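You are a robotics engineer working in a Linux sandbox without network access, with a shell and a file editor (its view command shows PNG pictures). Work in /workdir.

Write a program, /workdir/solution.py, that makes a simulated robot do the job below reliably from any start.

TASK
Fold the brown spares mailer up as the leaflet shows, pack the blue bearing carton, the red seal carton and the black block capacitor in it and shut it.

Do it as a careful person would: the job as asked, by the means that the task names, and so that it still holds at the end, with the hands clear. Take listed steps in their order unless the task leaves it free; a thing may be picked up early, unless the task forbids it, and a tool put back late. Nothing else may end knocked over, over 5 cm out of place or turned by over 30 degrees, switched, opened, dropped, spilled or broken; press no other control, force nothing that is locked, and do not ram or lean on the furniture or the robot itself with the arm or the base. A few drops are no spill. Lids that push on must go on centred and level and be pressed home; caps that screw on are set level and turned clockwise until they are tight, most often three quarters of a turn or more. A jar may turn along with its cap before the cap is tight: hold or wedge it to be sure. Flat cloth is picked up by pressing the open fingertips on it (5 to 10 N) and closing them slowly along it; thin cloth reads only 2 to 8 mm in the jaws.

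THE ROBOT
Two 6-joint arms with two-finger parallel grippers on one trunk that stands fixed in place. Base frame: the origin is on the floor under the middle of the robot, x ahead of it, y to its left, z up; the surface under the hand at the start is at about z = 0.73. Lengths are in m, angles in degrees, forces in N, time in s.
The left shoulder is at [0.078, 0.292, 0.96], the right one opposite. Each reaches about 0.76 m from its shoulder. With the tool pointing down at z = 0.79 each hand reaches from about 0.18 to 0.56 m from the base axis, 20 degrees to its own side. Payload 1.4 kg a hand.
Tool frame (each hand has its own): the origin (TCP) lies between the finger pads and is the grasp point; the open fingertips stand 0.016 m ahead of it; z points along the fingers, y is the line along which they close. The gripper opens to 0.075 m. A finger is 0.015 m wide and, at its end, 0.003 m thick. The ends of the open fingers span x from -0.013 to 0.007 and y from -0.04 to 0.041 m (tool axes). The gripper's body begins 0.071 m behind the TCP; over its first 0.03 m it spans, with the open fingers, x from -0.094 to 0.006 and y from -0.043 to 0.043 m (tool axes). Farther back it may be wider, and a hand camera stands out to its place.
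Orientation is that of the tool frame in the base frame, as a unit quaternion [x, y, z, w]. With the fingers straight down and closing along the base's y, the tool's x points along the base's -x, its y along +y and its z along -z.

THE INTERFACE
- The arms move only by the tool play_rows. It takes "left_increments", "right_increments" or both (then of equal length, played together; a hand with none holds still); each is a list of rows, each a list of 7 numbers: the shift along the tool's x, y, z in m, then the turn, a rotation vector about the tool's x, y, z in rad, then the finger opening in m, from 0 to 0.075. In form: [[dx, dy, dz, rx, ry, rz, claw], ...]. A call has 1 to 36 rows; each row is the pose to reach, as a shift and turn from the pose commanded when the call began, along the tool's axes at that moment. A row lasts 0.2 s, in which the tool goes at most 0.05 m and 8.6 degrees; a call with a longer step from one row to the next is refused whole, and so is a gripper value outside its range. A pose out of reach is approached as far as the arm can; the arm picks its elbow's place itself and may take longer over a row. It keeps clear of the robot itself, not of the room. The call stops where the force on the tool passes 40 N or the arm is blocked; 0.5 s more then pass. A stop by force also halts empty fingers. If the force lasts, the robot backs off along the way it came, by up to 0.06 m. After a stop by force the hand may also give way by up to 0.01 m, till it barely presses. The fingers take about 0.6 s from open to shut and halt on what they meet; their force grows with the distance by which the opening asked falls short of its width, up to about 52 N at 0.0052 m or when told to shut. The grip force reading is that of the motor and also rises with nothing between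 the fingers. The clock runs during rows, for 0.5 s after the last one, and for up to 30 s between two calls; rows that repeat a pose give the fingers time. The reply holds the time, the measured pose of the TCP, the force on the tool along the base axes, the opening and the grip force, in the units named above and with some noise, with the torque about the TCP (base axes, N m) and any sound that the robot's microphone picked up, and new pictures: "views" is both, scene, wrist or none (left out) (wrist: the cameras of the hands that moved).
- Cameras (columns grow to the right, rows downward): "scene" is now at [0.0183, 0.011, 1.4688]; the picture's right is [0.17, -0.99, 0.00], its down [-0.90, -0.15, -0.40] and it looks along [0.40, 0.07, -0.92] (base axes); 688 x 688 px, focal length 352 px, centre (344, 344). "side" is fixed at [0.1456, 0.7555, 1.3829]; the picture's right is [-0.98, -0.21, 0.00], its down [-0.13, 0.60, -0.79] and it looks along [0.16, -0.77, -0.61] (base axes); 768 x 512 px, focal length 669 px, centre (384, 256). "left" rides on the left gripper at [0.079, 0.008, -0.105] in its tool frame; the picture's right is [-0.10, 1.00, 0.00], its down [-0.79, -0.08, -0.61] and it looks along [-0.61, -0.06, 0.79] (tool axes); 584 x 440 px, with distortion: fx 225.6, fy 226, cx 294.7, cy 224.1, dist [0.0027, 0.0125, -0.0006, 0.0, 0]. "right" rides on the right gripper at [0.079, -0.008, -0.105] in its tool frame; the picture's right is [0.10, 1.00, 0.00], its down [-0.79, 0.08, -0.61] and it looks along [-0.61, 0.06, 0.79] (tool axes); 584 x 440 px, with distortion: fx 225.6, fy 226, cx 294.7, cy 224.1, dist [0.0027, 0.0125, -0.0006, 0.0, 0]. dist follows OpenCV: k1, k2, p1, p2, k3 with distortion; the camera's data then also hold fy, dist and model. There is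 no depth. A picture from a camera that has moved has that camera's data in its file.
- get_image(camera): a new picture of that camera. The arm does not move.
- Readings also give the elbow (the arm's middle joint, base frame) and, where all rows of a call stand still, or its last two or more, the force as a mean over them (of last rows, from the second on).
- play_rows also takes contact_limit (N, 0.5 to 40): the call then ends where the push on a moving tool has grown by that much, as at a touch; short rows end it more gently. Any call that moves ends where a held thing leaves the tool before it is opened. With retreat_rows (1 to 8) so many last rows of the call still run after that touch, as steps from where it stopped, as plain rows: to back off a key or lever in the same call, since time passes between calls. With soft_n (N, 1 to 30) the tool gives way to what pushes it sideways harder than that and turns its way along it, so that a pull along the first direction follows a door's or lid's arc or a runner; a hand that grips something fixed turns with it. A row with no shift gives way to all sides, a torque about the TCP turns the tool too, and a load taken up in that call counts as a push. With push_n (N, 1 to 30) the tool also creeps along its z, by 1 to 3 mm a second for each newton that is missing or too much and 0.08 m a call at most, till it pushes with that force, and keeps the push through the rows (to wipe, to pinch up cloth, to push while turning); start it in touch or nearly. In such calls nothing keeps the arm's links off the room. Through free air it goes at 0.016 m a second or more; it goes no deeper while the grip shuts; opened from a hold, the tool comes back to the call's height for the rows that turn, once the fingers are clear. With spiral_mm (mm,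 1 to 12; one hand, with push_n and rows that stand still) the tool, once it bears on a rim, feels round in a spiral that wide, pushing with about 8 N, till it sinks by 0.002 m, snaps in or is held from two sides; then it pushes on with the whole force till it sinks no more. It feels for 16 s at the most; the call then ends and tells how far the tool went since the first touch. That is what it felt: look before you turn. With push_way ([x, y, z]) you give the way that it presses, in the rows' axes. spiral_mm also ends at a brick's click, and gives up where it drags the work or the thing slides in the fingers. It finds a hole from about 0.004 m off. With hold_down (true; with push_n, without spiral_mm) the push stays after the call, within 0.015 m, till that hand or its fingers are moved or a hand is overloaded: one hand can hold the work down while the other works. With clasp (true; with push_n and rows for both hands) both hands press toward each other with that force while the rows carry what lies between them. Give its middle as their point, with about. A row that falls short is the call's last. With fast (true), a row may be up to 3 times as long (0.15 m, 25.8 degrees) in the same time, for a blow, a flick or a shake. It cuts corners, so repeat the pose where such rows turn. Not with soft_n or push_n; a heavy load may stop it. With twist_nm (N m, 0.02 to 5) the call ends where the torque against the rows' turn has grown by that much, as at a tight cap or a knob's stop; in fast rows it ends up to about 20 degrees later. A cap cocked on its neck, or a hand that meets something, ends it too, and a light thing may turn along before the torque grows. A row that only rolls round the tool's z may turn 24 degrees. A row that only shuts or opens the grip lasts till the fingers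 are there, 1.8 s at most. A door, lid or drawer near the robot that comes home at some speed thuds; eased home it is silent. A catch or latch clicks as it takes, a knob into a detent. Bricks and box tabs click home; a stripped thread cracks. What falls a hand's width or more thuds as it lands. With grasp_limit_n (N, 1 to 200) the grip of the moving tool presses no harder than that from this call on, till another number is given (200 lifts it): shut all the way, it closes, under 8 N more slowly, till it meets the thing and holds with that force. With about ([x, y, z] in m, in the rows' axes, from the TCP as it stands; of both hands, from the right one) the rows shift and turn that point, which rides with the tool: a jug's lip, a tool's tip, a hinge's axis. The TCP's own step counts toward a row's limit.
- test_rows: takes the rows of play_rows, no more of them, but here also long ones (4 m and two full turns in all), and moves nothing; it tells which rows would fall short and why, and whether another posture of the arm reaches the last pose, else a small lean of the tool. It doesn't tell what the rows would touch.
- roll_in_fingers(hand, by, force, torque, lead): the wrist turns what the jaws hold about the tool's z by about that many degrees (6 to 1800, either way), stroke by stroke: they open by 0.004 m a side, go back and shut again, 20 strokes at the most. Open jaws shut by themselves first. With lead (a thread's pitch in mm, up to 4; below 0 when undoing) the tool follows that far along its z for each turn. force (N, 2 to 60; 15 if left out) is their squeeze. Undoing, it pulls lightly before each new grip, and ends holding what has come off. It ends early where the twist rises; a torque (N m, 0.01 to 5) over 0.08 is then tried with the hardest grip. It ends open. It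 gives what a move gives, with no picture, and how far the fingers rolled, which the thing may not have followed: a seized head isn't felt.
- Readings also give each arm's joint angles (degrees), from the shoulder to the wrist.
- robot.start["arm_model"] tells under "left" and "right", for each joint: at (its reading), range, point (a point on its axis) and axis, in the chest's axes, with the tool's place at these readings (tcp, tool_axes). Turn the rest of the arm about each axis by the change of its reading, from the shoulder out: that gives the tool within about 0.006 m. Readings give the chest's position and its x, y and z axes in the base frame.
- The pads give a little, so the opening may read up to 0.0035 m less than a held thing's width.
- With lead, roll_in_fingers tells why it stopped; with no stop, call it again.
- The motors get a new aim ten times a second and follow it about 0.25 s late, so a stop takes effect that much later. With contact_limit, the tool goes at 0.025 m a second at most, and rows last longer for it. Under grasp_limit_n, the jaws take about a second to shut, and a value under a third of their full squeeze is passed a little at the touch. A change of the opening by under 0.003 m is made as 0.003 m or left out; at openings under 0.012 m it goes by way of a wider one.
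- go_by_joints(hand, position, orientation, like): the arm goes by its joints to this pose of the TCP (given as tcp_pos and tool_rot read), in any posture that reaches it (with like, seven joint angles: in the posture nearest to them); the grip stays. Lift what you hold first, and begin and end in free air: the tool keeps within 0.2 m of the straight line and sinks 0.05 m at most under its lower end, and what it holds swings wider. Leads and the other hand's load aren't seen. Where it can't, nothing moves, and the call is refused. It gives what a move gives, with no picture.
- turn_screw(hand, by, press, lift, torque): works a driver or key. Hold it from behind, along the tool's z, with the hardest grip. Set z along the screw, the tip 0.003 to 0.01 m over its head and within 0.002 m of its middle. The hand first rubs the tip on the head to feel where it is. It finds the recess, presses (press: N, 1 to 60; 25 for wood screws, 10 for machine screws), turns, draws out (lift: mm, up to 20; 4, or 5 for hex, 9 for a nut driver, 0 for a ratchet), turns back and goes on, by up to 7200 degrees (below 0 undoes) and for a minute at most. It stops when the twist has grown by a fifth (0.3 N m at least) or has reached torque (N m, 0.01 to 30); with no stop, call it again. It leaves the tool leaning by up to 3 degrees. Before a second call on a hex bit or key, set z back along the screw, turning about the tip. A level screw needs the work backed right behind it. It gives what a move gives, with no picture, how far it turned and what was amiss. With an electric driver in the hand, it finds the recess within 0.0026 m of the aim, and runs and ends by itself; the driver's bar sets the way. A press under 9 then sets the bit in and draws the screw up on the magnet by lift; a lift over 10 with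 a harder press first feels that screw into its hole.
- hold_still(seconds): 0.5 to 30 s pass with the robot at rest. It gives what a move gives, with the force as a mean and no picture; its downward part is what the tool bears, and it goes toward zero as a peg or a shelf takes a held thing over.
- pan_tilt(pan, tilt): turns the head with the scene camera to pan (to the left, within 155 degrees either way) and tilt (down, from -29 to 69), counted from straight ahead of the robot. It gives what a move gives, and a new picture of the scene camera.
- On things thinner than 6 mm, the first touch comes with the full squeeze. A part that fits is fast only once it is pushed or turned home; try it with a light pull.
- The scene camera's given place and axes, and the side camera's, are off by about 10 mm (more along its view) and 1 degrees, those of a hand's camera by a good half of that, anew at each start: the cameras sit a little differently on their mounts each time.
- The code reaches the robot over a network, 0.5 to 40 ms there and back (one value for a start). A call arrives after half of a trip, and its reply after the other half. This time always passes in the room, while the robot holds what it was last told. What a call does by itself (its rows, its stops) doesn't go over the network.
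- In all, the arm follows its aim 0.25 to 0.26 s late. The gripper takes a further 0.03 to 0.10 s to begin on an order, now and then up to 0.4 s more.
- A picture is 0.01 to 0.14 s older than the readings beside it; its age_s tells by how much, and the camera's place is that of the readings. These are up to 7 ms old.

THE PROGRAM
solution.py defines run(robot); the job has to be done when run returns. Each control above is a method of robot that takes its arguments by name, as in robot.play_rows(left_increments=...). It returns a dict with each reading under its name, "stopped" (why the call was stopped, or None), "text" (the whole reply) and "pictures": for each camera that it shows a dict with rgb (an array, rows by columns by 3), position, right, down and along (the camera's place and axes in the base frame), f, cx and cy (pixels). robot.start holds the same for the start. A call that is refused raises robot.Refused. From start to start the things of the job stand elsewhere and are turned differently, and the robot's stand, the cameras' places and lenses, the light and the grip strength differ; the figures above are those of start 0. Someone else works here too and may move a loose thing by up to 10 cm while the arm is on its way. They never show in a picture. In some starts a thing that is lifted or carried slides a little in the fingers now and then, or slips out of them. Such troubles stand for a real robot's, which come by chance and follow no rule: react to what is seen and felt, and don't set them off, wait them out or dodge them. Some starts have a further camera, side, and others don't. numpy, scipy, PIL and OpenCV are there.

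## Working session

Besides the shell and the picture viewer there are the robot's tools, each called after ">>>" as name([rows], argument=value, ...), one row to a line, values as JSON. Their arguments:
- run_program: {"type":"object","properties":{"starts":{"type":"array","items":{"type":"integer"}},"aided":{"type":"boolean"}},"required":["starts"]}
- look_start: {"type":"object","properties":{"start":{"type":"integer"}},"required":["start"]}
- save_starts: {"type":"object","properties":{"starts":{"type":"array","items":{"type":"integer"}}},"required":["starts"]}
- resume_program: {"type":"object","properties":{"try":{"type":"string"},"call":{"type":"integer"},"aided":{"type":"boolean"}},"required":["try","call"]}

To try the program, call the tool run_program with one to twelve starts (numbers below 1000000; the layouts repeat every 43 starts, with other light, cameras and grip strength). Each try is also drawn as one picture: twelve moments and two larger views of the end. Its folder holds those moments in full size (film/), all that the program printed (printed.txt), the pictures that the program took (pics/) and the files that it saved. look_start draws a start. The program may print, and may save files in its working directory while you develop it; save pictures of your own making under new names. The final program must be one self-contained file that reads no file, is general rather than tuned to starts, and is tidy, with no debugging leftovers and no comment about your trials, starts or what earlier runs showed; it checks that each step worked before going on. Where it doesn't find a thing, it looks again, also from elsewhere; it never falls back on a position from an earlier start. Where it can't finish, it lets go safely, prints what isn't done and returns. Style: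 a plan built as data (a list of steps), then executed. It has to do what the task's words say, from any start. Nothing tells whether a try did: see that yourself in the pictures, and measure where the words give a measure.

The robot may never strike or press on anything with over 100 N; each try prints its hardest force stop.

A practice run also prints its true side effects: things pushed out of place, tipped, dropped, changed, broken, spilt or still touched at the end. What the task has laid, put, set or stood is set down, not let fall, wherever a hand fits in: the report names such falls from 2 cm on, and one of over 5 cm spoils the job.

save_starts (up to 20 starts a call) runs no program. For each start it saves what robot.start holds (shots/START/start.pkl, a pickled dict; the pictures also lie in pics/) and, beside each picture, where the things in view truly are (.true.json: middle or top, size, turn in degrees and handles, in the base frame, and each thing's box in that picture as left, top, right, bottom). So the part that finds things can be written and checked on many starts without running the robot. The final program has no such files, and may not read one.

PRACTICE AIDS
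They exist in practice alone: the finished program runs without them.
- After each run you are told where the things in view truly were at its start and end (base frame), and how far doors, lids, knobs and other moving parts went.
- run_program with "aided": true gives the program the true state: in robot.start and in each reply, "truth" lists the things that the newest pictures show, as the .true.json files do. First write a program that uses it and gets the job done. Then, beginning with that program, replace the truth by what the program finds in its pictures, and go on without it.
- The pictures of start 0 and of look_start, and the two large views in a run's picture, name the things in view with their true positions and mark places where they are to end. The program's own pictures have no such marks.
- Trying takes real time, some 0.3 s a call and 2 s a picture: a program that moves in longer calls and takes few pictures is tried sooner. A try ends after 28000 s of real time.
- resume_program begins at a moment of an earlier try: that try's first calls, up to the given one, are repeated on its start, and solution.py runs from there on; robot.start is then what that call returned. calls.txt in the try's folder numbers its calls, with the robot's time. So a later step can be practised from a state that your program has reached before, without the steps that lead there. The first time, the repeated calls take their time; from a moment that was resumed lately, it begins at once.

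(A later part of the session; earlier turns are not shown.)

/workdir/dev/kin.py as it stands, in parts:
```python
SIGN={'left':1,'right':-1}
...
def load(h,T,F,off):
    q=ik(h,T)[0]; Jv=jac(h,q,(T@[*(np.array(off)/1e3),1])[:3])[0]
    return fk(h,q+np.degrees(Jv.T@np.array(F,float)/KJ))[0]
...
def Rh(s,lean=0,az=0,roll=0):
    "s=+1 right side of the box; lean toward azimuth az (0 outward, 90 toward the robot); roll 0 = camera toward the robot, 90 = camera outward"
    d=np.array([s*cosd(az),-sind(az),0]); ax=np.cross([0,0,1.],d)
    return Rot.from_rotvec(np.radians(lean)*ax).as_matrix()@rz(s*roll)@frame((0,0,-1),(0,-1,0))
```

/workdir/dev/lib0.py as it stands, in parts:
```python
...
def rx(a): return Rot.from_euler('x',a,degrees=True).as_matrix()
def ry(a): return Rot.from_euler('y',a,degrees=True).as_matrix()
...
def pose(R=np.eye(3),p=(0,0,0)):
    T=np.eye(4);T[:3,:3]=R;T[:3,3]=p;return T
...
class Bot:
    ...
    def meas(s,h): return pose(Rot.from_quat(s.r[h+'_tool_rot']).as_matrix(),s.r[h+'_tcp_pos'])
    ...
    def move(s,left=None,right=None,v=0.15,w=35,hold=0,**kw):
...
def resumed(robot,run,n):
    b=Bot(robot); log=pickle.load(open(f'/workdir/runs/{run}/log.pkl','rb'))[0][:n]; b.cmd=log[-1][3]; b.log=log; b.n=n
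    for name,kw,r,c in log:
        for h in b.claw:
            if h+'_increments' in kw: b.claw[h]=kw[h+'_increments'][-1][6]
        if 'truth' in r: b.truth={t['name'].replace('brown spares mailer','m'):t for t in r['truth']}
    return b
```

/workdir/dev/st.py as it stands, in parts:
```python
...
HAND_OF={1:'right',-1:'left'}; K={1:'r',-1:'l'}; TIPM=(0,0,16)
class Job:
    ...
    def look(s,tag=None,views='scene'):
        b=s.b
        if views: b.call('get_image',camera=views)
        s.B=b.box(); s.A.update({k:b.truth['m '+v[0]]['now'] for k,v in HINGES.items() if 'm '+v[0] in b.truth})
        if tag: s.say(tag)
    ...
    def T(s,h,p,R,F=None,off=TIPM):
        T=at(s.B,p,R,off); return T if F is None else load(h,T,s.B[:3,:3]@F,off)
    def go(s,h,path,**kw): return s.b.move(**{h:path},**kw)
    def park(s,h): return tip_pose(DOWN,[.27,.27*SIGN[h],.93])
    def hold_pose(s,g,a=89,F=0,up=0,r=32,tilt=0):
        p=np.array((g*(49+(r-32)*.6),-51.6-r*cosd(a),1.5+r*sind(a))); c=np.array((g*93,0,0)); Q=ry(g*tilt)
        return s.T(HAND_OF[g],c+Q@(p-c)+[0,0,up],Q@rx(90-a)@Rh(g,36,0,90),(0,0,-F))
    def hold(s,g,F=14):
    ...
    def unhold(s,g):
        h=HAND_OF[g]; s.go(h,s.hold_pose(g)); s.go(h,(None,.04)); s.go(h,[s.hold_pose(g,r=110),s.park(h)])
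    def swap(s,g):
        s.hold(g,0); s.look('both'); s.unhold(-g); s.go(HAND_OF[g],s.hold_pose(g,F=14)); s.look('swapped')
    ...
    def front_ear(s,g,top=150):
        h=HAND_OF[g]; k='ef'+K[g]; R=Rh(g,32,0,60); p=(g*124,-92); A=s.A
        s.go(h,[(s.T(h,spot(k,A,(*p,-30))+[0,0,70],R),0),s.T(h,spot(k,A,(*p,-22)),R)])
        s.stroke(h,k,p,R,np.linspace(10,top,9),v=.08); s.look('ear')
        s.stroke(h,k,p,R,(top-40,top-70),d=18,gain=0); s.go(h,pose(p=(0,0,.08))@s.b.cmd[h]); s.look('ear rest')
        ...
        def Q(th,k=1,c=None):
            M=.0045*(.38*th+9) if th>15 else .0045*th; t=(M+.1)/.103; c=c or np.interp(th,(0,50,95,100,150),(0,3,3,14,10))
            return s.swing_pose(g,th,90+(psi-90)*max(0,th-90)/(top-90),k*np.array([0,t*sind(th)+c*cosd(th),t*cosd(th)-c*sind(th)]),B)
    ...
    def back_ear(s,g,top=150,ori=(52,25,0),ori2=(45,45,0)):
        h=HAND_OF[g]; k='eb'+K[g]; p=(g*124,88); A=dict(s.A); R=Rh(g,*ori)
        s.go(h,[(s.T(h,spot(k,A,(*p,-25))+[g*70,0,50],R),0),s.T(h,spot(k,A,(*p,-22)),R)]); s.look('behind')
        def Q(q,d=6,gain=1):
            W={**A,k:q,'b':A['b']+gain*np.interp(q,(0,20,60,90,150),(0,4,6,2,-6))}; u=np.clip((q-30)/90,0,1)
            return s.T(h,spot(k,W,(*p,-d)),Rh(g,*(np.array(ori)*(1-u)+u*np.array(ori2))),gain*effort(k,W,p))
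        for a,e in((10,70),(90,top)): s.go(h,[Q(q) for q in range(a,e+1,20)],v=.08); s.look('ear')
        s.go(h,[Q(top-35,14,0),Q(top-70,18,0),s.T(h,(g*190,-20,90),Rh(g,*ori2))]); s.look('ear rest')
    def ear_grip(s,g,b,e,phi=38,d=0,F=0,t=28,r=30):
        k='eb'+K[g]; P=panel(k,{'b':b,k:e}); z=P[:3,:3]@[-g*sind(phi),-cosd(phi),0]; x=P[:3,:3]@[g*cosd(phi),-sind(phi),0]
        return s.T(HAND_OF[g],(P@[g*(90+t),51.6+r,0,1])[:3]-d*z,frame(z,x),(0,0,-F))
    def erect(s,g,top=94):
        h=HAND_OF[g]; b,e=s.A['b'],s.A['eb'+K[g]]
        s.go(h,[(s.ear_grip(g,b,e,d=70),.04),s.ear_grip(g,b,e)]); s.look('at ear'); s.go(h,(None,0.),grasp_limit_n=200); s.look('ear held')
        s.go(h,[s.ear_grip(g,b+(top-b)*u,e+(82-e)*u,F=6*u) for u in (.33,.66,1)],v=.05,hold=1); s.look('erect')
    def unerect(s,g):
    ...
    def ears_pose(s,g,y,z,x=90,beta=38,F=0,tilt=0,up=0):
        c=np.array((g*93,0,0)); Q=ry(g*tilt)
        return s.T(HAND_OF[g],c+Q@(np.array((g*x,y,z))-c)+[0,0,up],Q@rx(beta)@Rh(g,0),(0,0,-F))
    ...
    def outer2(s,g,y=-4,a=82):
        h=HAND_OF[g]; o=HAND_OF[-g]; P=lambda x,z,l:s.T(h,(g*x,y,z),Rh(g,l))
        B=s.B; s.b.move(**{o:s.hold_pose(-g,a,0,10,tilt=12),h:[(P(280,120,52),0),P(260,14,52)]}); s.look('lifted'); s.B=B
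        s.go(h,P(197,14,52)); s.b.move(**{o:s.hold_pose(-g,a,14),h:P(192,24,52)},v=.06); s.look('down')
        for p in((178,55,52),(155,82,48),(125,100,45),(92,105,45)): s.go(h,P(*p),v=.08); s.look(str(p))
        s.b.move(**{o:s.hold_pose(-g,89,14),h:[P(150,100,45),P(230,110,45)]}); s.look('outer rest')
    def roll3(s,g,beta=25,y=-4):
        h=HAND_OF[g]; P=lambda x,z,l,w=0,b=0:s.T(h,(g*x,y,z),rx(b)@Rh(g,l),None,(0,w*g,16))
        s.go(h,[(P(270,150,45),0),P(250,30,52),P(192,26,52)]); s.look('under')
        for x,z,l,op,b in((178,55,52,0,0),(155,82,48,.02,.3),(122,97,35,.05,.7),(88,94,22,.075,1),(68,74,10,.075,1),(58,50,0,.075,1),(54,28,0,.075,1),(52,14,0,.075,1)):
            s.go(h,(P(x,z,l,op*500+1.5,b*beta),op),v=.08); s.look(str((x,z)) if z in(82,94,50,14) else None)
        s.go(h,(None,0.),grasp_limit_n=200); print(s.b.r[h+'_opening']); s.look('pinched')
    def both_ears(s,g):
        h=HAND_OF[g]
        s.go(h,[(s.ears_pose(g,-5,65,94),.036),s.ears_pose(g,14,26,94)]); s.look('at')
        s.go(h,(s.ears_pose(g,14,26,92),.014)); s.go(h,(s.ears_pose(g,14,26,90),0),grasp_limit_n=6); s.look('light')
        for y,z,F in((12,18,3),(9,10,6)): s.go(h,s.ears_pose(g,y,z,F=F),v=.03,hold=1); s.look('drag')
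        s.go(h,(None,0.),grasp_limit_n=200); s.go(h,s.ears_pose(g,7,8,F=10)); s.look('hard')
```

```bash
cd /workdir; head -42 runs/040_start29/printed.txt | cut -c1-190
```

```text
136 lifted f=79 b=52 efl=-8 ol=3 tl=5 efr=73 ebr=69 il=3 | 0.384 0.006 0.758 -92.0 11 | l[-53 -57  48][0 0 1] r[267  -1  16][0 0 0] 
139 down f=80 b=53 efl=-8 efr=73 ebr=69 or=12 tr=9 ir=8 il=3 | 0.381 0.006 0.731 -91.0 0 | l[-50 -58  29][-9 -3 18] r[200  -2  23][1 1 0] 
141 (178, 55, 52) f=80 b=53 efl=-8 efr=73 ebr=69 or=26 tr=11 ir=10 il=3 | 0.381 0.006 0.731 -91.0 0 | l[-49 -58  29][-5 -3 17] r[181  -4  54][ 1  3 -1] 
143 (155, 82, 48) f=80 b=53 efl=-8 efr=77 ebr=69 or=46 tr=8 ir=6 il=3 | 0.381 0.006 0.731 -92.0 0 | l[-48 -59  29][-7 -3 17] r[158  -2  80][1 1 0] 
145 (125, 100, 45) f=80 b=53 efl=-8 efr=84 ebr=73 or=66 tr=7 ir=6 il=3 | 0.381 0.006 0.731 -92.0 0 | l[-48 -59  29][-6 -2 16] r[127  -4  99][1 2 1] 
147 (92, 105, 45) f=80 b=53 efl=-8 efr=88 ebr=87 or=86 tr=7 ir=6 il=3 | 0.381 0.006 0.731 -92.0 0 | l[-48 -59  29][-7 -3 16] r[ 93  -5 104][0 1 0] 
149 outer rest f=87 b=53 efl=-8 efr=81 ebr=87 or=39 | 0.379 0.006 0.732 -93.0 1 | l[-51 -53  31][ 2 -2 12] r[229   1 110][-1 -1  0] 
153 both f=88 b=53 efl=-8 efr=81 ebr=69 or=35 | 0.38 0.007 0.732 -93.0 0 | l[-50 -53  30][0 2 9] r[ 51 -53  33][ 3 -5  3] 
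158 swapped f=88 b=54 efl=-8 efr=80 ebr=69 or=29 | 0.382 0.007 0.731 -93.0 0 | l[-256 -125  200][ 0  0 -1] r[ 54 -54  31][ 0 -2  9] 
160 behind f=89 b=54 efl=-8 efr=81 ebr=69 or=29 | 0.382 0.006 0.731 -93.0 0 | l[-125   91   16][-2  0  1] r[ 53 -55  31][-1 -1 10] 
162 ear f=89 b=54 efl=-8 ebl=64 efr=81 ebr=69 or=29 | 0.382 0.006 0.731 -93.0 0 | l[-108   44   47][-1  1 -1] r[ 53 -55  31][ 1 -2 12] 
164 ear f=89 b=48 efl=-8 ebl=140 efr=81 ebr=69 or=29 | 0.382 0.006 0.731 -93.0 0 | l[-65  61  42][-1 -1  1] r[ 53 -55  31][ 0 -1  9] 
166 ear rest f=89 b=51 efl=-8 ebl=140 efr=81 ebr=69 or=29 | 0.382 0.006 0.731 -93.0 0 | l[-189  -19   90][ 0  1 -1] r[ 53 -55  31][ 1 -1 14] 
169 ear f=89 b=51 efl=160 ebl=70 efr=81 ebr=69 or=28 | 0.383 0.005 0.731 -94.0 0 | l[-62 -38  42][-1 -1  0] r[ 53 -54  31][ 1 -1 11] 
172 ear rest f=89 b=51 efl=81 ebl=70 efr=81 ebr=69 or=28 | 0.383 0.005 0.731 -94.0 0 | l[-115  -22  118][ 0  1 -1] r[ 53 -54  31][-1 -1 11] 
174 lifted f=76 b=52 efl=81 ebl=70 efr=73 ebr=69 or=29 | 0.386 0.003 0.756 -95.0 13 | l[-262  -13   14][-1  0  1] r[ 57 -56  51][0 0 0] 
177 down f=83 b=52 efl=81 ebl=70 ol=10 tl=8 efr=73 ebr=69 or=29 il=7 | 0.383 -0.004 0.731 -95.0 0 | l[-202   -8   21][-1  0  0] r[ 51 -60  30][11 -3 27] 
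179 (178, 55, 52) f=83 b=52 efl=81 ebl=70 ol=19 tl=18 efr=73 ebr=69 or=29 il=14 | 0.383 -0.004 0.732 -95.0 0 | l[-180   -4   51][-3  1  0] r[ 50 -60  30][10 -4 26] 
181 (155, 82, 48) f=83 b=52 efl=81 ebl=70 ol=45 tl=12 efr=73 ebr=69 or=29 il=8 | 0.383 -0.004 0.732 -95.0 0 | l[-157   -4   78][ 0  2 -1] r[ 50 -60  30][10 -4 26] 
183 (125, 100, 45) f=83 b=52 efl=84 ebl=72 ol=65 tl=12 efr=73 ebr=69 or=29 il=8 | 0.383 -0.003 0.732 -95.0 0 | l[-126   -4   97][-1  1 -2] r[ 51 -60  30][ 9 -4 26] 
185 (92, 105, 45) f=83 b=52 efl=88 ebl=85 ol=84 tl=12 efr=73 ebr=69 or=29 il=8 | 0.383 -0.003 0.731 -95.0 0 | l[-93  -4 103][ 0  1 -1] r[ 51 -60  30][ 9 -3 24] 
187 outer rest f=89 b=53 efl=83 ebl=85 ol=38 tl=6 efr=72 ebr=69 or=14 il=3 | 0.384 -0.004 0.732 -96.0 0 | l[-231   -9  110][ 1 -1  0] r[ 54 -54  30][ 0 -2 15] 
190 at ear f=89 b=50 efl=83 ebl=70 ol=38 tl=6 efr=72 ebr=69 or=14 il=3 | 0.384 -0.004 0.732 -96.0 0 | l[-92  48  42][1 1 1] r[ 54 -53  30][-1 -1 12] 
192 ear held f=89 b=50 efl=83 ebl=84 ol=38 tl=6 efr=72 ebr=69 or=14 il=3 | 0.385 -0.005 0.732 -96.0 0 | l[-93  47  41][-1  0  1] r[ 53 -54  30][-1 -1 13] 
194 erect f=90 b=90 efl=81 ebl=81 ol=20 tl=6 efr=72 ebr=68 or=7 il=3 | 0.383 -0.003 0.732 -95.0 0 | l[-94  24  25][-1  3  1] r[ 54 -54  30][ 0 -2 14] 
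196 open f=89 b=90 efl=81 ebl=70 ol=27 tl=6 efr=72 ebr=68 or=13 il=3 | 0.383 -0.003 0.731 -95.0 0 | l[-96  16  20][-1 -1  0] r[ 54 -53  30][-1 -1 13] 
198 at f=89 b=71 efl=81 ebl=70 ol=27 tl=6 efr=72 ebr=68 or=13 il=3 | 0.383 -0.003 0.731 -95.0 0 | l[-95  14  24][-1  0  1] r[ 54 -53  30][ 0 -2 13] 
201 light f=89 b=69 efl=89 ebl=90 ol=28 tl=6 efr=72 ebr=68 or=13 il=3 | 0.383 -0.004 0.731 -95.0 0 | l[-92  14  25][0 1 0] r[ 53 -53  30][-1 -1 13] 
203 drag f=89 b=71 efl=93 ebl=93 ol=28 tl=6 efr=72 ebr=68 or=14 il=3 | 0.384 -0.004 0.731 -96.0 0 | l[-90  13  22][-1 -6 15] r[ 54 -53  31][ 0 -1 13] 
205 drag f=89 b=89 efl=91 ebl=91 ol=28 tl=6 efr=73 ebr=68 or=11 il=3 | 0.385 -0.005 0.731 -96.0 0 | l[-92   5   8][-1 -1  7] r[ 53 -54  31][-2  0 11] 
208 hard f=89 b=89 efl=91 ebl=91 ol=28 tl=6 efr=73 ebr=68 or=11 il=3 | 0.385 -0.005 0.731 -96.0 0 | l[-91   4   7][-4 -7 17] r[ 53 -54  31][-2 -1 11] 
212 front free f=89 b=89 efl=92 ebl=92 ol=28 tl=6 efr=73 ebr=68 or=11 il=3 | 0.385 -0.005 0.731 -96.0 0 | l[-91   5   7][-2 -5 16] r[273 -89 200][1 0 0] 
214 under f=89 b=89 efl=92 ebl=92 ol=28 tl=6 efr=73 ebr=68 or=11 tr=12 ir=11 il=3 | 0.386 -0.005 0.731 -96.0 0 | l[-91   4   7][-1 -4 15] r[195  -5  25][ 3  0 -1] 
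218 (155, 82) f=89 b=89 efl=92 ebl=92 ol=28 tl=6 efr=73 ebr=70 or=12 tr=65 ir=13 il=3 | 0.386 -0.005 0.731 -96.0 0 | l[-90   4   7][-2 -3 16] r[166  -3  70][1 1 0] 
222 (88, 94) f=89 b=89 efl=92 ebl=92 ol=28 tl=6 efr=73 ebr=70 or=12 tr=61 ir=6 il=3 | 0.386 -0.005 0.731 -96.0 0 | l[-90   4   7][-1 -4 15] r[127   0  80][0 1 0] 
226 (58, 50) f=89 b=89 efl=92 ebl=92 ol=28 tl=6 efr=73 ebr=71 or=12 tr=84 ir=10 il=3 | 0.386 -0.005 0.731 -96.0 0 | l[-91   4   7][-2 -4 16] r[104  -1  51][3 0 1] 
230 (52, 14) f=89 b=89 efl=92 ebl=92 ol=28 tl=6 efr=73 ebr=71 tr=130 ir=6 il=3 | 0.386 -0.005 0.731 -96.0 0 | l[-90   4   7][-2 -3 15] r[100  -3  16][ 1 -1  4] 
0.0297
232 pinched f=89 b=89 efl=92 ebl=92 ol=28 tl=6 efr=66 ebr=69 or=-6 tr=164 ir=-29 il=3 | 0.386 -0.005 0.734 -97.0 1 | l[-89   3   7][-2 -4 14] r[116  -1  19][-4 -5 18] 
STOP stopped in row 6 (right hand): the held thing left the tool; the commanded pose is now the measured one []
235 ears free f=30 b=89 efl=81 ebl=70 ol=27 tl=5 efr=56 ebr=68 tr=110 ir=-15 il=3 | 0.395 0.04 0.732 -97.0 0 | l[-45 -44 118][0 0 0] r[149  -2  18][ 1 -1  0] 
237 under f=30 b=89 efl=81 ebl=70 ol=27 tl=5 efr=56 ebr=68 tr=110 ir=-15 il=3 | 0.395 0.04 0.731 -97.0 0 | l[-193   -2   25][-1  2  0] r[149  -2  18][0 0 1] 
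```

```bash
cd /workdir; python - <<'E'
s=open('dev/st.py').read()
s=s.replace("p=np.array((g*(49+(r-32)*.6),","X,L={1:(57,27),-1:(49,36)}[g]; p=np.array((g*(X+(r-32)*.5),").replace("Q@rx(90-a)@Rh(g,36,0,90),(0,0,-F))","Q@rx(90-a)@Rh(g,L,0,90),(0,0,-F))")
s=s.replace("s.go(h,[s.hold_pose(g,r=110),s.park(h)])","s.go(h,[s.hold_pose(g,r=130),s.park(h)])")
s=s.replace("(125,100,45),(92,105,45)): s.go(h,P(*p),v=.08); s.look(str(p))","(125,100,45),(92,105,45),(68,102,45)): s.go(h,P(*p),v=.08); s.look(str(p) if p[0]<80 else None)")
open('dev/st.py','w').write(s)
E
cat > dev/e21.py <<'E'
def run(robot):
    b=resumed(robot,'040_start29',149); J=Job(b)
    J.swap(1); J.back_ear(-1); J.front_ear(-1); J.outer2(-1)
    J.go('left',J.ears_pose(-1,-30,150,100)); J.erect(-1); J.go('left',(None,.03)); J.both_ears(-1)
    J.unhold(1); J.look('front free'); J.roll3(1)
    if b.r['right_opening']>.011 or J.A['or']<80: return
    J.go('left',(None,.016)); J.go('left',[b.cmd['left']@pose(p=(0,0,-.12)),J.park('left')]); J.look('ears free')
    J.roll3(-1)
    b.move(left=(None,.04),right=(None,.04)); b.move(**{h:[b.cmd[h]@pose(p=(0,0,-.1)),J.park(h)] for h in SIGN}); J.look('free')
E
cat dev/lib0.py dev/kin.py dev/st.py dev/e21.py > solution.py
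```

```text
(no output)
```

>>> resume_program(try="040_start29", call=149, aided=true)

```text
start 29: the program ran to its end; ended at 396 s after 85 calls; force stops 0; side effects: pk mailer right front ear is still touched; pk mailer left front ear is still touched; pk mailer right back ear is still touched; pk mailer left back ear is still touched; pk mailer lid is still touched; picture: runs/041_start29/film.png
truly, at the start (base frame, m): brown spares mailer middle [0.42, -0.002, 0.731], turned -89.0 degrees; blue bearing carton middle [0.528, 0.243, 0.738], turned 72.0 degrees; brown spares mailer inside top [0.424, -0.002, 0.733], turned -89.0 degrees; red seal carton middle [0.53, 0.33, 0.74], turned -118.0 degrees; black block capacitor middle [0.648, -0.285, 0.739], turned 131.0 degrees; brown spares mailer right front ear middle [0.341, -0.116, 0.731], turned to -0.0 degrees (shut 90.0, open 0.0); brown spares mailer right wall top middle [0.424, -0.161, 0.731], turned to -0.0 degrees (shut 90.0, open 0.0); brown spares mailer right outer wall middle [0.423, -0.127, 0.731], turned to -0.0 degrees (shut 90.0, open 0.0); brown spares mailer right inner wall middle [0.425, -0.195, 0.731], turned to -0.0 degrees (shut 90.0, open 0.0); brown spares mailer right back ear middle [0.504, -0.112, 0.731], turned to 0.0 degrees (shut 90.0, open 0.0); brown spares mailer front wall middle [0.337, -0.004, 0.731], turned to 0.0 degrees (shut 90.0, open 0.0); brown spares mailer back wall middle [0.503, 0.001, 0.731], turned to -0.0 degrees (shut 90.0, open 0.0); brown spares mailer right lid wing middle [0.587, -0.102, 0.731], turned to 0.0 degrees (shut 90.0, open 0.0); large former block middle [0.42, 0.49, 0.736], turned -8.0 degrees; brown spares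 mailer left front ear middle [0.335, 0.109, 0.731], turned to -0.0 degrees (shut 90.0, open 0.0); brown spares mailer lid middle [0.584, 0.003, 0.731], turned to -0.0 degrees (shut 90.0, open 0.0)
truly, at the end (base frame, m): brown spares mailer middle [0.392, -0.003, 0.732], turned -92.0 degrees; blue bearing carton middle [0.528, 0.243, 0.738], turned 72.0 degrees; brown spares mailer inside top [0.396, -0.003, 0.733], turned -92.0 degrees; red seal carton middle [0.53, 0.33, 0.74], turned -118.0 degrees; black block capacitor middle [0.648, -0.285, 0.739], turned 131.0 degrees; brown spares mailer right front ear middle [0.358, -0.092, 0.762], turned to 88.2 degrees (shut 90.0, open 0.0); brown spares mailer left front ear middle [0.366, 0.088, 0.762], turned to 91.6 degrees (shut 90.0, open 0.0); brown spares mailer left outer wall middle [0.397, 0.118, 0.748], turned to 30.8 degrees (shut 90.0, open 0.0); brown spares mailer left back ear middle [0.424, 0.085, 0.761], turned to 92.5 degrees (shut 90.0, open 0.0); brown spares mailer right outer wall middle [0.386, -0.126, 0.741], turned to 16.8 degrees (shut 90.0, open 0.0); brown spares mailer right back ear middle [0.416, -0.094, 0.761], turned to 88.2 degrees (shut 90.0, open 0.0); brown spares mailer left wall top middle [0.398, 0.148, 0.766], turned to 4.8 degrees (shut 90.0, open 0.0); brown spares mailer right wall top middle [0.385, -0.159, 0.751], turned to 1.0 degrees (shut 90.0, open 0.0); brown spares mailer left inner wall middle [0.399, 0.175, 0.786], turned to 1.9 degrees (shut 90.0, open 0.0); brown spares mailer right inner wall middle [0.384, -0.191, 0.762], turned to 1.1 degrees (shut 90.0, open 0.0); brown spares mailer front wall middle [0.34, 0.0, 0.763], turned to 88.9 degrees (shut 90.0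, open 0.0)
truly, parts that move: brown spares mailer right front ear turns from 90 (shut) to 0 (open) degrees: -0 at the start, -0 to 88.5 on the way, 88.2 at the end; brown spares mailer right wall top turns from 90 (shut) to 0 (open) degrees: -0 at the start, -0 to 10.7 on the way, 1 at the end; brown spares mailer right outer wall turns from 90 (shut) to 0 (open) degrees: -0 at the start, -0 to 86 on the way, 16.8 at the end; brown spares mailer right inner wall turns from 90 (shut) to 0 (open) degrees: -0 at the start, -0 to 9.8 on the way, 1.1 at the end; brown spares mailer right back ear turns from 90 (shut) to 0 (open) degrees: 0 at the start, 0 to 88.2 on the way, 88.2 at the end; brown spares mailer front wall turns from 90 (shut) to 0 (open) degrees: 0 at the start, 0 to 89.4 on the way, 88.9 at the end; brown spares mailer back wall turns from 90 (shut) to 0 (open) degrees: -0 at the start, -0 to 91 on the way, 90.6 at the end; brown spares mailer right lid wing turns from 90 (shut) to 0 (open) degrees: 0 at the start, 0 to 0.3 on the way, 0.3 at the end
3 b=52 efl=106 ebl=93 ol=92 tl=18 il=13 efr=73 or=30 ebr=69 | 0.382 -0.004 0.731 -95.0 0 | l[-71  -3 100][-3  0  0] r[ 59 -59  31][ 6 -2 21] 
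190 outer rest f=88 b=53 efl=84 ebl=93 ol=43 tl=5 efr=72 or=16 ebr=69 | 0.383 -0.004 0.733 -95.0 1 | l[-230   -4  111][ 1 -1  1] r[ 62 -55  31][-1 -2 15] 
193 at ear f=88 b=52 efl=84 ebl=72 ol=42 tl=5 efr=72 or=16 ebr=69 | 0.383 -0.005 0.732 -96.0 1 | l[-88  44  44][ 0 -1  1] r[ 62 -54  31][-1 -1 14] 
195 ear held f=88 b=52 efl=84 ebl=93 ol=42 tl=5 efr=72 or=16 ebr=69 | 0.384 -0.005 0.732 -96.0 1 | l[-89  43  44][-1 -1  0] r[ 62 -55  31][-1 -1 15] 
197 erect f=89 b=91 efl=81 ebl=81 ol=15 tl=5 efr=72 or=6 ebr=68 | 0.383 -0.005 0.732 -95.0 1 | l[-95  21  25][-1  3  3] r[ 61 -55  31][-1 -4 15] 
200 at f=89 b=71 efl=81 ebl=71 ol=31 tl=5 efr=73 or=15 ebr=68 | 0.382 -0.005 0.731 -95.0 0 | l[-94  14  24][-1  0  0] r[ 61 -54  31][-1 -2 12] 
203 light f=88 b=70 efl=90 ebl=90 ol=31 tl=5 efr=73 or=16 ebr=68 | 0.383 -0.005 0.732 -95.0 0 | l[-90  13  25][0 1 1] r[ 61 -55  31][ 0 -1 15] 
205 drag f=89 b=72 efl=95 ebl=95 ol=31 tl=5 efr=73 or=15 ebr=68 | 0.384 -0.005 0.731 -96.0 0 | l[-89  11  22][-3 -9 16] r[ 61 -54  31][ 0  0 12] 
207 drag f=89 b=90 efl=90 ebl=90 ol=31 tl=5 efr=73 or=7 ebr=67 | 0.384 -0.006 0.731 -96.0 0 | l[-93   5   7][ 0 -2  4] r[ 60 -54  31][ 0  0 14] 
210 hard f=89 b=91 efl=91 ebl=91 ol=31 tl=5 efr=73 or=6 ebr=67 | 0.384 -0.006 0.732 -96.0 0 | l[-91   3   6][-1  1 12] r[ 60 -54  31][ 0 -1 15] 
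214 front free f=89 b=91 efl=91 ebl=91 ol=31 tl=5 efr=73 or=6 ebr=67 | 0.384 -0.006 0.731 -96.0 0 | l[-91   3   6][ 0  0 11] r[273 -87 201][ 0 -1 -1] 
216 under f=89 b=91 efl=91 ebl=91 ol=31 tl=5 efr=73 or=6 ebr=67 | 0.384 -0.006 0.731 -96.0 0 | l[-91   3   6][ 0 -1  9] r[193  -5  27][ 1  1 -1] 
220 (155, 82) f=89 b=91 efl=91 ebl=91 ol=31 tl=5 efr=73 or=6 ebr=67 | 0.384 -0.006 0.731 -96.0 0 | l[-91   3   6][-1 -1  9] r[163  -2  74][-1  0  1] 
224 (88, 94) f=89 b=91 efl=91 ebl=91 ol=31 tl=5 efr=73 or=6 ebr=67 | 0.384 -0.006 0.731 -96.0 0 | l[-91   3   6][ 0  0 10] r[124   1  82][0 1 0] 
228 (58, 50) f=89 b=91 efl=92 ebl=93 ol=31 tl=5 efr=73 or=6 ebr=67 | 0.391 -0.002 0.731 -93.0 0 | l[-88   2   6][-2  0  8] r[97 -5 50][1 0 1] 
232 (52, 14) f=89 b=91 efl=92 ebl=93 ol=31 tl=5 efr=73 or=6 ebr=67 | 0.391 -0.002 0.731 -93.0 0 | l[-88   2   6][-2  0  9] r[91 -5 15][ 1 -1  1] 
0.0023
234 pinched f=89 b=91 efl=92 ebl=92 ol=31 tl=5 efr=88 or=17 ebr=88 | 0.392 -0.003 0.732 -92.0 0 | l[-89   2   6][-1  1  8] r[87 -7 14][-1 -1  0]
```

```bash
cd /workdir; head -24 runs/041_start29/printed.txt | cut -c1-190
```

```text
154 both f=88 b=53 efl=-8 efr=81 or=36 ebr=69 | 0.38 0.006 0.732 -93.0 0 | l[-51 -54  31][0 2 9] r[ 59 -54  34][ 5 -4  2] 
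159 swapped f=88 b=54 efl=-8 efr=80 or=31 ebr=69 | 0.382 0.007 0.731 -93.0 0 | l[-256 -125  200][ 0  0 -1] r[ 61 -55  32][-1 -1  8] 
161 behind f=88 b=54 efl=-8 efr=80 or=31 ebr=69 | 0.382 0.007 0.731 -93.0 0 | l[-124   91   16][-1 -1  1] r[ 61 -55  32][-1  0  7] 
163 ear f=88 b=54 efl=-8 ebl=62 efr=80 or=31 ebr=69 | 0.382 0.007 0.731 -93.0 0 | l[-108   44   46][-2  2 -1] r[ 61 -55  32][1 0 8] 
165 ear f=88 b=48 efl=-8 ebl=142 efr=80 or=31 ebr=69 | 0.382 0.007 0.731 -93.0 0 | l[-64  62  42][-2 -2  1] r[ 61 -55  32][ 1 -1  8] 
167 ear rest f=88 b=51 efl=-8 ebl=142 efr=80 or=31 ebr=69 | 0.382 0.007 0.731 -93.0 0 | l[-189  -19   90][ 0  2 -1] r[ 61 -55  32][ 1 -1  9] 
170 ear f=88 b=51 efl=160 ebl=71 efr=80 or=30 ebr=69 | 0.383 0.005 0.731 -94.0 0 | l[-64 -39  41][0 2 0] r[ 60 -55  32][-1 -1  9] 
173 ear rest f=88 b=51 efl=81 ebl=71 efr=80 or=30 ebr=69 | 0.383 0.005 0.731 -94.0 0 | l[-115  -22  119][0 0 0] r[ 60 -55  32][-1  0  9] 
175 lifted f=76 b=52 efl=81 ebl=71 efr=73 or=30 ebr=69 | 0.386 0.002 0.754 -95.0 13 | l[-263  -13   13][ 0 -1  1] r[ 65 -57  49][-1 -1  1] 
178 down f=83 b=52 efl=81 ebl=71 ol=12 tl=7 il=6 efr=73 or=30 ebr=69 | 0.382 -0.004 0.731 -95.0 0 | l[-202   -8   22][-1  2 -2] r[ 59 -59  31][ 8 -2 24] 
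188 (68, 102, 45) f=83 b=52 efl=106 ebl=93 ol=92 tl=18 il=13 efr=73 or=30 ebr=69 | 0.382 -0.004 0.731 -95.0 0 | l[-71  -3 100][-3  0  0] r[ 59 -59  31][ 6 -2 21] 
190 outer rest f=88 b=53 efl=84 ebl=93 ol=43 tl=5 efr=72 or=16 ebr=69 | 0.383 -0.004 0.733 -95.0 1 | l[-230   -4  111][ 1 -1  1] r[ 62 -55  31][-1 -2 15] 
193 at ear f=88 b=52 efl=84 ebl=72 ol=42 tl=5 efr=72 or=16 ebr=69 | 0.383 -0.005 0.732 -96.0 1 | l[-88  44  44][ 0 -1  1] r[ 62 -54  31][-1 -1 14] 
195 ear held f=88 b=52 efl=84 ebl=93 ol=42 tl=5 efr=72 or=16 ebr=69 | 0.384 -0.005 0.732 -96.0 1 | l[-89  43  44][-1 -1  0] r[ 62 -55  31][-1 -1 15] 
197 erect f=89 b=91 efl=81 ebl=81 ol=15 tl=5 efr=72 or=6 ebr=68 | 0.383 -0.005 0.732 -95.0 1 | l[-95  21  25][-1  3  3] r[ 61 -55  31][-1 -4 15] 
200 at f=89 b=71 efl=81 ebl=71 ol=31 tl=5 efr=73 or=15 ebr=68 | 0.382 -0.005 0.731 -95.0 0 | l[-94  14  24][-1  0  0] r[ 61 -54  31][-1 -2 12] 
203 light f=88 b=70 efl=90 ebl=90 ol=31 tl=5 efr=73 or=16 ebr=68 | 0.383 -0.005 0.732 -95.0 0 | l[-90  13  25][0 1 1] r[ 61 -55  31][ 0 -1 15] 
205 drag f=89 b=72 efl=95 ebl=95 ol=31 tl=5 efr=73 or=15 ebr=68 | 0.384 -0.005 0.731 -96.0 0 | l[-89  11  22][-3 -9 16] r[ 61 -54  31][ 0  0 12] 
207 drag f=89 b=90 efl=90 ebl=90 ol=31 tl=5 efr=73 or=7 ebr=67 | 0.384 -0.006 0.731 -96.0 0 | l[-93   5   7][ 0 -2  4] r[ 60 -54  31][ 0  0 14] 
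210 hard f=89 b=91 efl=91 ebl=91 ol=31 tl=5 efr=73 or=6 ebr=67 | 0.384 -0.006 0.732 -96.0 0 | l[-91   3   6][-1  1 12] r[ 60 -54  31][ 0 -1 15] 
214 front free f=89 b=91 efl=91 ebl=91 ol=31 tl=5 efr=73 or=6 ebr=67 | 0.384 -0.006 0.731 -96.0 0 | l[-91   3   6][ 0  0 11] r[273 -87 201][ 0 -1 -1] 
216 under f=89 b=91 efl=91 ebl=91 ol=31 tl=5 efr=73 or=6 ebr=67 | 0.384 -0.006 0.731 -96.0 0 | l[-91   3   6][ 0 -1  9] r[193  -5  27][ 1  1 -1] 
220 (155, 82) f=89 b=91 efl=91 ebl=91 ol=31 tl=5 efr=73 or=6 ebr=67 | 0.384 -0.006 0.731 -96.0 0 | l[-91   3   6][-1 -1  9] r[163  -2  74][-1  0  1] 
224 (88, 94) f=89 b=91 efl=91 ebl=91 ol=31 tl=5 efr=73 or=6 ebr=67 | 0.384 -0.006 0.731 -96.0 0 | l[-91   3   6][ 0  0 10] r[124   1  82][0 1 0] 
```

```bash
cd /workdir; python - <<'E'
s=open('dev/st.py').read()
s=s[:s.index("    def roll3(")]
s=s.replace("s.go(h,[s.ear_grip(g,b+(top-b)*u,e+(82-e)*u,F=6*u) for u in (.33,.66,1)],v=.05,hold=1); s.look('erect')","s.go(h,[s.ear_grip(g,b+(top-b)*u,94,F=6*u) for u in (0,.33,.66,1)],v=.05,hold=1); s.look('erect')")
s+='''    def flap(s,g,x,z,l,w=0,b=0,y=-4): return s.T(HAND_OF[g],(g*x,y,z),rx(b)@Rh(g,l),None,(0,w*g,16))
    def sweep(s,g,pts,beta=25,tag=None): s.go(HAND_OF[g],[(s.flap(g,x,z,l,op*500+1.5,b*beta),op) for x,z,l,op,b in pts],v=.08); s.look(tag)
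    def under(s,g):
        h=HAND_OF[g]; o=HAND_OF[-g]; P=lambda x,z,l:s.flap(g,x,z,l)
        B=s.B; G=s.b.meas(o); c=(B@[-g*.093,0,0,1])[:3]; Q=B[:3,:3]@ry(-g*12)@B[:3,:3].T
        s.b.move(**{o:pose(Q,c-Q@c+[0,0,.012])@G,h:[(P(280,120,52),0),P(260,14,52)]}); s.look('lifted'); s.B=B
        s.go(h,P(197,14,52)); s.b.move(**{o:load(o,G,(0,0,-8),TIPM),h:P(192,24,52)},v=.06); s.look('down')
    def raise_(s,g): s.sweep(g,((178,55,52,0,0),(155,82,48,.02,.3),(122,97,35,.05,.7),(92,95,22,.075,1)),tag='raised')
    def over(s,g):
        h=HAND_OF[g]; s.sweep(g,((68,74,10,.075,1),(58,50,0,.075,1),(54,28,0,.075,1),(52,14,0,.075,1)),tag='over')
        s.go(h,(None,0.),grasp_limit_n=200); print(s.b.r[h+'_opening']); s.look('pinched')
    def both_ears(s,g):
        h=HAND_OF[g]
        s.go(h,[(s.ears_pose(g,-5,65,94),.032),s.ears_pose(g,14,26,94)]); s.look('at')
        s.go(h,(s.ears_pose(g,14,26,92),.014)); s.go(h,(s.ears_pose(g,14,26,90),0),grasp_limit_n=200); s.look('both ears')
    def drag(s,g):
        h=HAND_OF[g]; s.go(h,s.ears_pose(g,14,26,F=10)); s.go(h,(None,0),grasp_limit_n=7); s.look('light')
        for y,z,F in((12,18,5),(9,10,6)): s.go(h,s.ears_pose(g,y,z,F=F),v=.03,hold=1); s.look('drag')
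        s.go(h,(None,0.),grasp_limit_n=200); s.go(h,s.ears_pose(g,7,8,F=10)); s.look('hard')
'''
open('dev/st.py','w').write(s)
E
cat > dev/e21.py <<'E'
def run(robot):
    b=resumed(robot,'034_start29',127); J=Job(b)
    J.front_ear(1,172); J.swap(1); J.back_ear(-1); J.front_ear(-1,165); J.outer2(-1)
    J.go('left',J.ears_pose(-1,-30,150,100)); J.erect(-1); J.go('left',(None,.03)); J.both_ears(-1)
    J.unhold(1); J.look('front free'); J.under(1); J.raise_(1); J.drag(-1); J.over(1)
    if b.r['right_opening']>.011 or J.A['or']<80: return
    J.go('left',(None,.016)); J.go('left',[b.cmd['left']@pose(p=(0,0,-.12)),J.park('left')]); J.look('ears free')
    J.go('left',[(J.flap(-1,270,150,45),0),J.flap(-1,250,30,52),J.flap(-1,192,26,52)]); J.look('under'); J.raise_(-1); J.over(-1)
    b.move(left=(None,.04),right=(None,.04)); b.move(**{h:[b.cmd[h]@pose(p=(0,0,-.1)),J.park(h)] for h in SIGN}); J.look('free')
E
cat dev/lib0.py dev/kin.py dev/st.py dev/e21.py > solution.py
```

```text
(no output)
```

>>> resume_program(try="034_start29", call=127, aided=true)

```text
start 29: the program ran to its end; ended at 381 s after 85 calls; force stops 1, the hardest at 53 N; side effects: pk mailer left front ear is still touched; pk mailer right inner is still touched; picture: runs/042_start29/film.png
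truly, at the start (base frame, m): brown spares mailer middle [0.42, -0.002, 0.731], turned -89.0 degrees; blue bearing carton middle [0.528, 0.243, 0.738], turned 72.0 degrees; brown spares mailer inside top [0.424, -0.002, 0.733], turned -89.0 degrees; red seal carton middle [0.53, 0.33, 0.74], turned -118.0 degrees; black block capacitor middle [0.648, -0.285, 0.739], turned 131.0 degrees; brown spares mailer right front ear middle [0.341, -0.116, 0.731], turned to -0.0 degrees (shut 90.0, open 0.0); brown spares mailer right wall top middle [0.424, -0.161, 0.731], turned to -0.0 degrees (shut 90.0, open 0.0); brown spares mailer right outer wall middle [0.423, -0.127, 0.731], turned to -0.0 degrees (shut 90.0, open 0.0); brown spares mailer right inner wall middle [0.425, -0.195, 0.731], turned to -0.0 degrees (shut 90.0, open 0.0); brown spares mailer right back ear middle [0.504, -0.112, 0.731], turned to 0.0 degrees (shut 90.0, open 0.0); brown spares mailer front wall middle [0.337, -0.004, 0.731], turned to 0.0 degrees (shut 90.0, open 0.0); brown spares mailer back wall middle [0.503, 0.001, 0.731], turned to -0.0 degrees (shut 90.0, open 0.0); brown spares mailer right lid wing middle [0.587, -0.102, 0.731], turned to 0.0 degrees (shut 90.0, open 0.0); large former block middle [0.42, 0.49, 0.736], turned -8.0 degrees; brown spares mailer left front ear middle [0.335, 0.109, 0.731], turned to -0.0 degrees (shut 90.0, open 0.0); brown spares mailer lid middle [0.584, 0.003, 0.731], turned to -0.0 degrees (shut 90.0, open 0.0)
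truly, at the end (base frame, m): brown spares mailer middle [0.386, -0.007, 0.731], turned -95.0 degrees; blue bearing carton middle [0.528, 0.243, 0.738], turned 72.0 degrees; brown spares mailer inside top [0.39, -0.008, 0.733], turned -95.0 degrees; red seal carton middle [0.53, 0.33, 0.74], turned -118.0 degrees; black block capacitor middle [0.648, -0.285, 0.739], turned 131.0 degrees; brown spares mailer right inner wall middle [0.379, -0.097, 0.802], turned to 19.4 degrees (shut 90.0, open 0.0); brown spares mailer right wall top middle [0.376, -0.128, 0.789], turned to 79.4 degrees (shut 90.0, open 0.0); brown spares mailer left front ear middle [0.366, 0.084, 0.76], turned to 92.3 degrees (shut 90.0, open 0.0); brown spares mailer left outer wall middle [0.396, 0.112, 0.748], turned to 32.2 degrees (shut 90.0, open 0.0); brown spares mailer left back ear middle [0.448, 0.091, 0.767], turned to 54.2 degrees (shut 90.0, open 0.0); brown spares mailer right outer wall middle [0.377, -0.116, 0.759], turned to 61.2 degrees (shut 90.0, open 0.0); brown spares mailer right front ear middle [0.351, -0.095, 0.76], turned to 88.4 degrees (shut 90.0, open 0.0); brown spares mailer left wall top middle [0.398, 0.142, 0.767], turned to 2.8 degrees (shut 90.0, open 0.0); brown spares mailer right back ear middle [0.428, -0.109, 0.768], turned to 70.7 degrees (shut 90.0, open 0.0); brown spares mailer left inner wall middle [0.401, 0.169, 0.787], turned to 1.2 degrees (shut 90.0, open 0.0); brown spares mailer front wall middle [0.336, -0.003, 0.763], turned to 92.7 degrees (shut 90.0, open 0.0)
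truly, parts that move: brown spares mailer right front ear turns from 90 (shut) to 0 (open) degrees: -0 at the start, -5.1 to 172 on the way, 88.4 at the end; brown spares mailer right wall top turns from 90 (shut) to 0 (open) degrees: -0 at the start, -0 to 79.4 on the way, 79.4 at the end; brown spares mailer right outer wall turns from 90 (shut) to 0 (open) degrees: -0 at the start, -0 to 90.4 on the way, 61.2 at the end; brown spares mailer right inner wall turns from 90 (shut) to 0 (open) degrees: -0 at the start, -0 to 24.6 on the way, 19.4 at the end; brown spares mailer right back ear turns from 90 (shut) to 0 (open) degrees: 0 at the start, 0 to 139 on the way, 70.7 at the end; brown spares mailer front wall turns from 90 (shut) to 0 (open) degrees: 0 at the start, -38.1 to 92.9 on the way, 92.7 at the end; brown spares mailer back wall turns from 90 (shut) to 0 (open) degrees: -0 at the start, -0.2 to 140 on the way, 51.9 at the end; brown spares mailer right lid wing turns from 90 (shut) to 0 (open) degrees: 0 at the start, 0 to 0.3 on the way, 0.3 at the end
fr=88 ebr=69 | 0.389 -0.006 0.732 -93.0 0 | l[-228   -5  110][1 0 1] r[ 61 -55  33][-1 -1 17] 
177 at ear f=88 b=60 efl=88 ebl=46 ol=30 tl=3 efr=88 ebr=69 | 0.389 -0.007 0.731 -94.0 0 | l[-102   45   54][-2  1 16] r[ 61 -54  33][ 0 -2 18] 
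179 ear held f=88 b=52 efl=88 ebl=54 ol=32 tl=3 efr=88 ebr=69 | 0.389 -0.007 0.731 -94.0 0 | l[-94  46  42][-1 -1  0] r[ 61 -54  33][-1  0 15] 
181 erect f=88 b=51 efl=89 ebl=54 ol=32 tl=3 efr=88 ebr=69 | 0.389 -0.007 0.731 -94.0 0 | l[-89  20  27][1 3 2] r[ 61 -54  33][ 0 -2 17] 
184 at f=88 b=51 efl=81 ebl=54 ol=31 tl=3 efr=88 ebr=69 | 0.389 -0.007 0.731 -94.0 0 | l[-94  12  26][0 0 1] r[ 61 -54  33][ 0 -1 15] 
187 both ears f=88 b=51 efl=89 ebl=54 ol=32 tl=3 efr=88 ebr=69 | 0.389 -0.007 0.732 -94.0 0 | l[-91  14  26][-1  0 -1] r[ 61 -54  33][ 1 -1 16] 
191 front free f=88 b=51 efl=90 ebl=54 ol=32 tl=3 efr=88 ebr=69 | 0.39 -0.007 0.732 -93.0 0 | l[-90  15  26][ 0 -1  2] r[ 266 -108  200][0 1 0] 
193 lifted f=82 b=51 efl=91 ebl=54 ol=32 tl=3 efr=88 ebr=69 | 0.391 -0.005 0.754 -93.0 12 | l[-94  15  37][0 1 1] r[262  -7  16][ 0 -1  0] 
196 down f=90 b=52 efl=92 ebl=54 ol=32 tl=3 efr=88 ebr=69 or=14 tr=8 ir=7 | 0.386 -0.006 0.734 -93.0 2 | l[-90  14  23][0 0 8] r[194   0  24][1 0 0] 
198 raised f=91 b=52 efl=90 ebl=54 ol=32 tl=3 efr=89 ebr=88 or=88 tr=5 ir=4 | 0.384 -0.007 0.732 -94.0 0 | l[-91  14  23][1 1 7] r[128   6  81][ 0  0 -1] 
201 light f=90 b=52 efl=90 ebl=54 ol=32 tl=3 efr=89 ebr=88 or=88 tr=5 ir=4 | 0.384 -0.007 0.732 -94.0 0 | l[-90  13  24][0 2 6] r[128   5  81][1 0 0] 
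203 drag f=93 b=52 efl=92 ebl=54 ol=32 tl=3 efr=89 ebr=88 or=88 tr=4 ir=4 | 0.384 -0.007 0.731 -94.0 0 | l[-89  16  21][-1 -3 15] r[128   5  81][1 0 1] 
205 drag f=93 b=52 efl=93 ebl=54 ol=32 tl=3 efr=89 ebr=88 or=88 tr=4 ir=4 | 0.384 -0.007 0.731 -94.0 0 | l[-91  15  17][ -4 -10  29] r[128   5  81][0 0 0] 
208 hard f=93 b=52 efl=93 ebl=54 ol=32 tl=3 efr=89 ebr=88 or=88 tr=4 ir=4 | 0.384 -0.007 0.731 -94.0 0 | l[-91  14  15][ -4 -10  32] r[128   5  81][0 1 0] 
STOP stopped in row 5 (right hand): the force on the tool passed its limit at 53 N (the readings are from after the stop); the commanded pose is now the measured one []
210 over f=92 b=52 efl=92 ebl=54 ol=32 tl=3 efr=90 ebr=96 or=90 tr=66 ir=25 | 0.386 -0.007 0.731 -95.0 0 | l[-91  18  22][-2 -3 11] r[110   1  71][ 3 -2 10] 
0.0
212 pinched f=93 b=52 efl=92 ebl=54 ol=32 tl=3 efr=88 ebr=71 or=61 tr=79 ir=19 | 0.386 -0.007 0.731 -95.0 0 | l[-90  18  22][-1 -2  9] r[107   1  69][ 1 -1  5]
```

```bash
cd /workdir; head -24 runs/042_start29/printed.txt | cut -c1-190
```

```text
131 ear f=86 b=52 efl=-8 efr=172 ebr=69 | 0.383 0.0 0.731 -91.0 0 | l[-50 -54  30][-1 -1  8] r[ 59 -47  42][1 3 3] 
134 ear rest f=86 b=52 efl=-8 efr=88 ebr=69 | 0.383 0.0 0.731 -91.0 0 | l[-50 -54  31][0 0 7] r[102 -18 124][ 0 -1 -1] 
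138 both f=87 b=53 efl=-8 efr=88 ebr=69 | 0.384 0.002 0.731 -91.0 0 | l[-49 -55  31][0 2 4] r[ 59 -53  35][-2 -3  0] 
143 swapped f=88 b=53 efl=-8 efr=88 ebr=69 | 0.387 0.002 0.731 -91.0 0 | l[-265 -121  199][ 0 -1  0] r[ 58 -56  33][ 2 -1 17] 
145 behind f=88 b=53 efl=-8 efr=88 ebr=69 | 0.387 0.002 0.731 -91.0 0 | l[-124   94   17][-1  1  1] r[ 59 -56  33][ 1 -2 15] 
147 ear f=88 b=53 efl=-8 ebl=62 efr=88 ebr=69 | 0.387 0.002 0.731 -91.0 0 | l[-107   45   46][-1  1 -1] r[ 59 -56  33][ 1 -1 16] 
149 ear f=88 b=48 efl=-8 ebl=140 efr=88 ebr=69 | 0.387 0.002 0.731 -91.0 0 | l[-64  61  42][-2 -2  1] r[ 59 -56  33][ 2 -1 15] 
151 ear rest f=88 b=51 efl=-8 ebl=140 efr=88 ebr=69 | 0.387 0.002 0.731 -91.0 0 | l[-190  -19   89][ 0  0 -1] r[ 59 -56  33][ 3 -1 19] 
154 ear f=88 b=51 efl=172 ebl=70 efr=88 ebr=69 | 0.388 0.001 0.731 -92.0 0 | l[-60 -42  41][-3  1  0] r[ 58 -55  33][ 3 -1 17] 
157 ear rest f=88 b=51 efl=88 ebl=70 efr=88 ebr=69 | 0.388 0.001 0.731 -92.0 0 | l[-106  -17  120][0 0 0] r[ 58 -55  33][ 2 -1 15] 
159 lifted f=78 b=52 efl=88 ebl=70 efr=88 ebr=69 or=11 | 0.391 -0.003 0.753 -93.0 12 | l[-264  -11   13][ 0 -1  1] r[ 64 -57  48][0 0 0] 
162 down f=82 b=52 efl=88 ebl=70 ol=12 tl=7 efr=88 ebr=69 il=6 | 0.388 -0.006 0.732 -93.0 0 | l[-200   -7   21][-1  1 -1] r[ 58 -60  32][10 -3 26] 
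172 (68, 102, 45) f=82 b=52 efl=108 ebl=94 ol=92 tl=16 efr=88 ebr=69 il=13 | 0.388 -0.006 0.732 -93.0 0 | l[-72  -4 100][-2 -1  1] r[ 58 -60  32][ 7 -3 26] 
174 outer rest f=88 b=52 efl=88 ebl=94 ol=43 tl=3 efr=88 ebr=69 | 0.389 -0.006 0.732 -93.0 0 | l[-228   -5  110][1 0 1] r[ 61 -55  33][-1 -1 17] 
177 at ear f=88 b=60 efl=88 ebl=46 ol=30 tl=3 efr=88 ebr=69 | 0.389 -0.007 0.731 -94.0 0 | l[-102   45   54][-2  1 16] r[ 61 -54  33][ 0 -2 18] 
179 ear held f=88 b=52 efl=88 ebl=54 ol=32 tl=3 efr=88 ebr=69 | 0.389 -0.007 0.731 -94.0 0 | l[-94  46  42][-1 -1  0] r[ 61 -54  33][-1  0 15] 
181 erect f=88 b=51 efl=89 ebl=54 ol=32 tl=3 efr=88 ebr=69 | 0.389 -0.007 0.731 -94.0 0 | l[-89  20  27][1 3 2] r[ 61 -54  33][ 0 -2 17] 
184 at f=88 b=51 efl=81 ebl=54 ol=31 tl=3 efr=88 ebr=69 | 0.389 -0.007 0.731 -94.0 0 | l[-94  12  26][0 0 1] r[ 61 -54  33][ 0 -1 15] 
187 both ears f=88 b=51 efl=89 ebl=54 ol=32 tl=3 efr=88 ebr=69 | 0.389 -0.007 0.732 -94.0 0 | l[-91  14  26][-1  0 -1] r[ 61 -54  33][ 1 -1 16] 
191 front free f=88 b=51 efl=90 ebl=54 ol=32 tl=3 efr=88 ebr=69 | 0.39 -0.007 0.732 -93.0 0 | l[-90  15  26][ 0 -1  2] r[ 266 -108  200][0 1 0] 
193 lifted f=82 b=51 efl=91 ebl=54 ol=32 tl=3 efr=88 ebr=69 | 0.391 -0.005 0.754 -93.0 12 | l[-94  15  37][0 1 1] r[262  -7  16][ 0 -1  0] 
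196 down f=90 b=52 efl=92 ebl=54 ol=32 tl=3 efr=88 ebr=69 or=14 tr=8 ir=7 | 0.386 -0.006 0.734 -93.0 2 | l[-90  14  23][0 0 8] r[194   0  24][1 0 0] 
198 raised f=91 b=52 efl=90 ebl=54 ol=32 tl=3 efr=89 ebr=88 or=88 tr=5 ir=4 | 0.384 -0.007 0.732 -94.0 0 | l[-91  14  23][1 1 7] r[128   6  81][ 0  0 -1] 
201 light f=90 b=52 efl=90 ebl=54 ol=32 tl=3 efr=89 ebr=88 or=88 tr=5 ir=4 | 0.384 -0.007 0.732 -94.0 0 | l[-90  13  24][0 2 6] r[128   5  81][1 0 0] 
```

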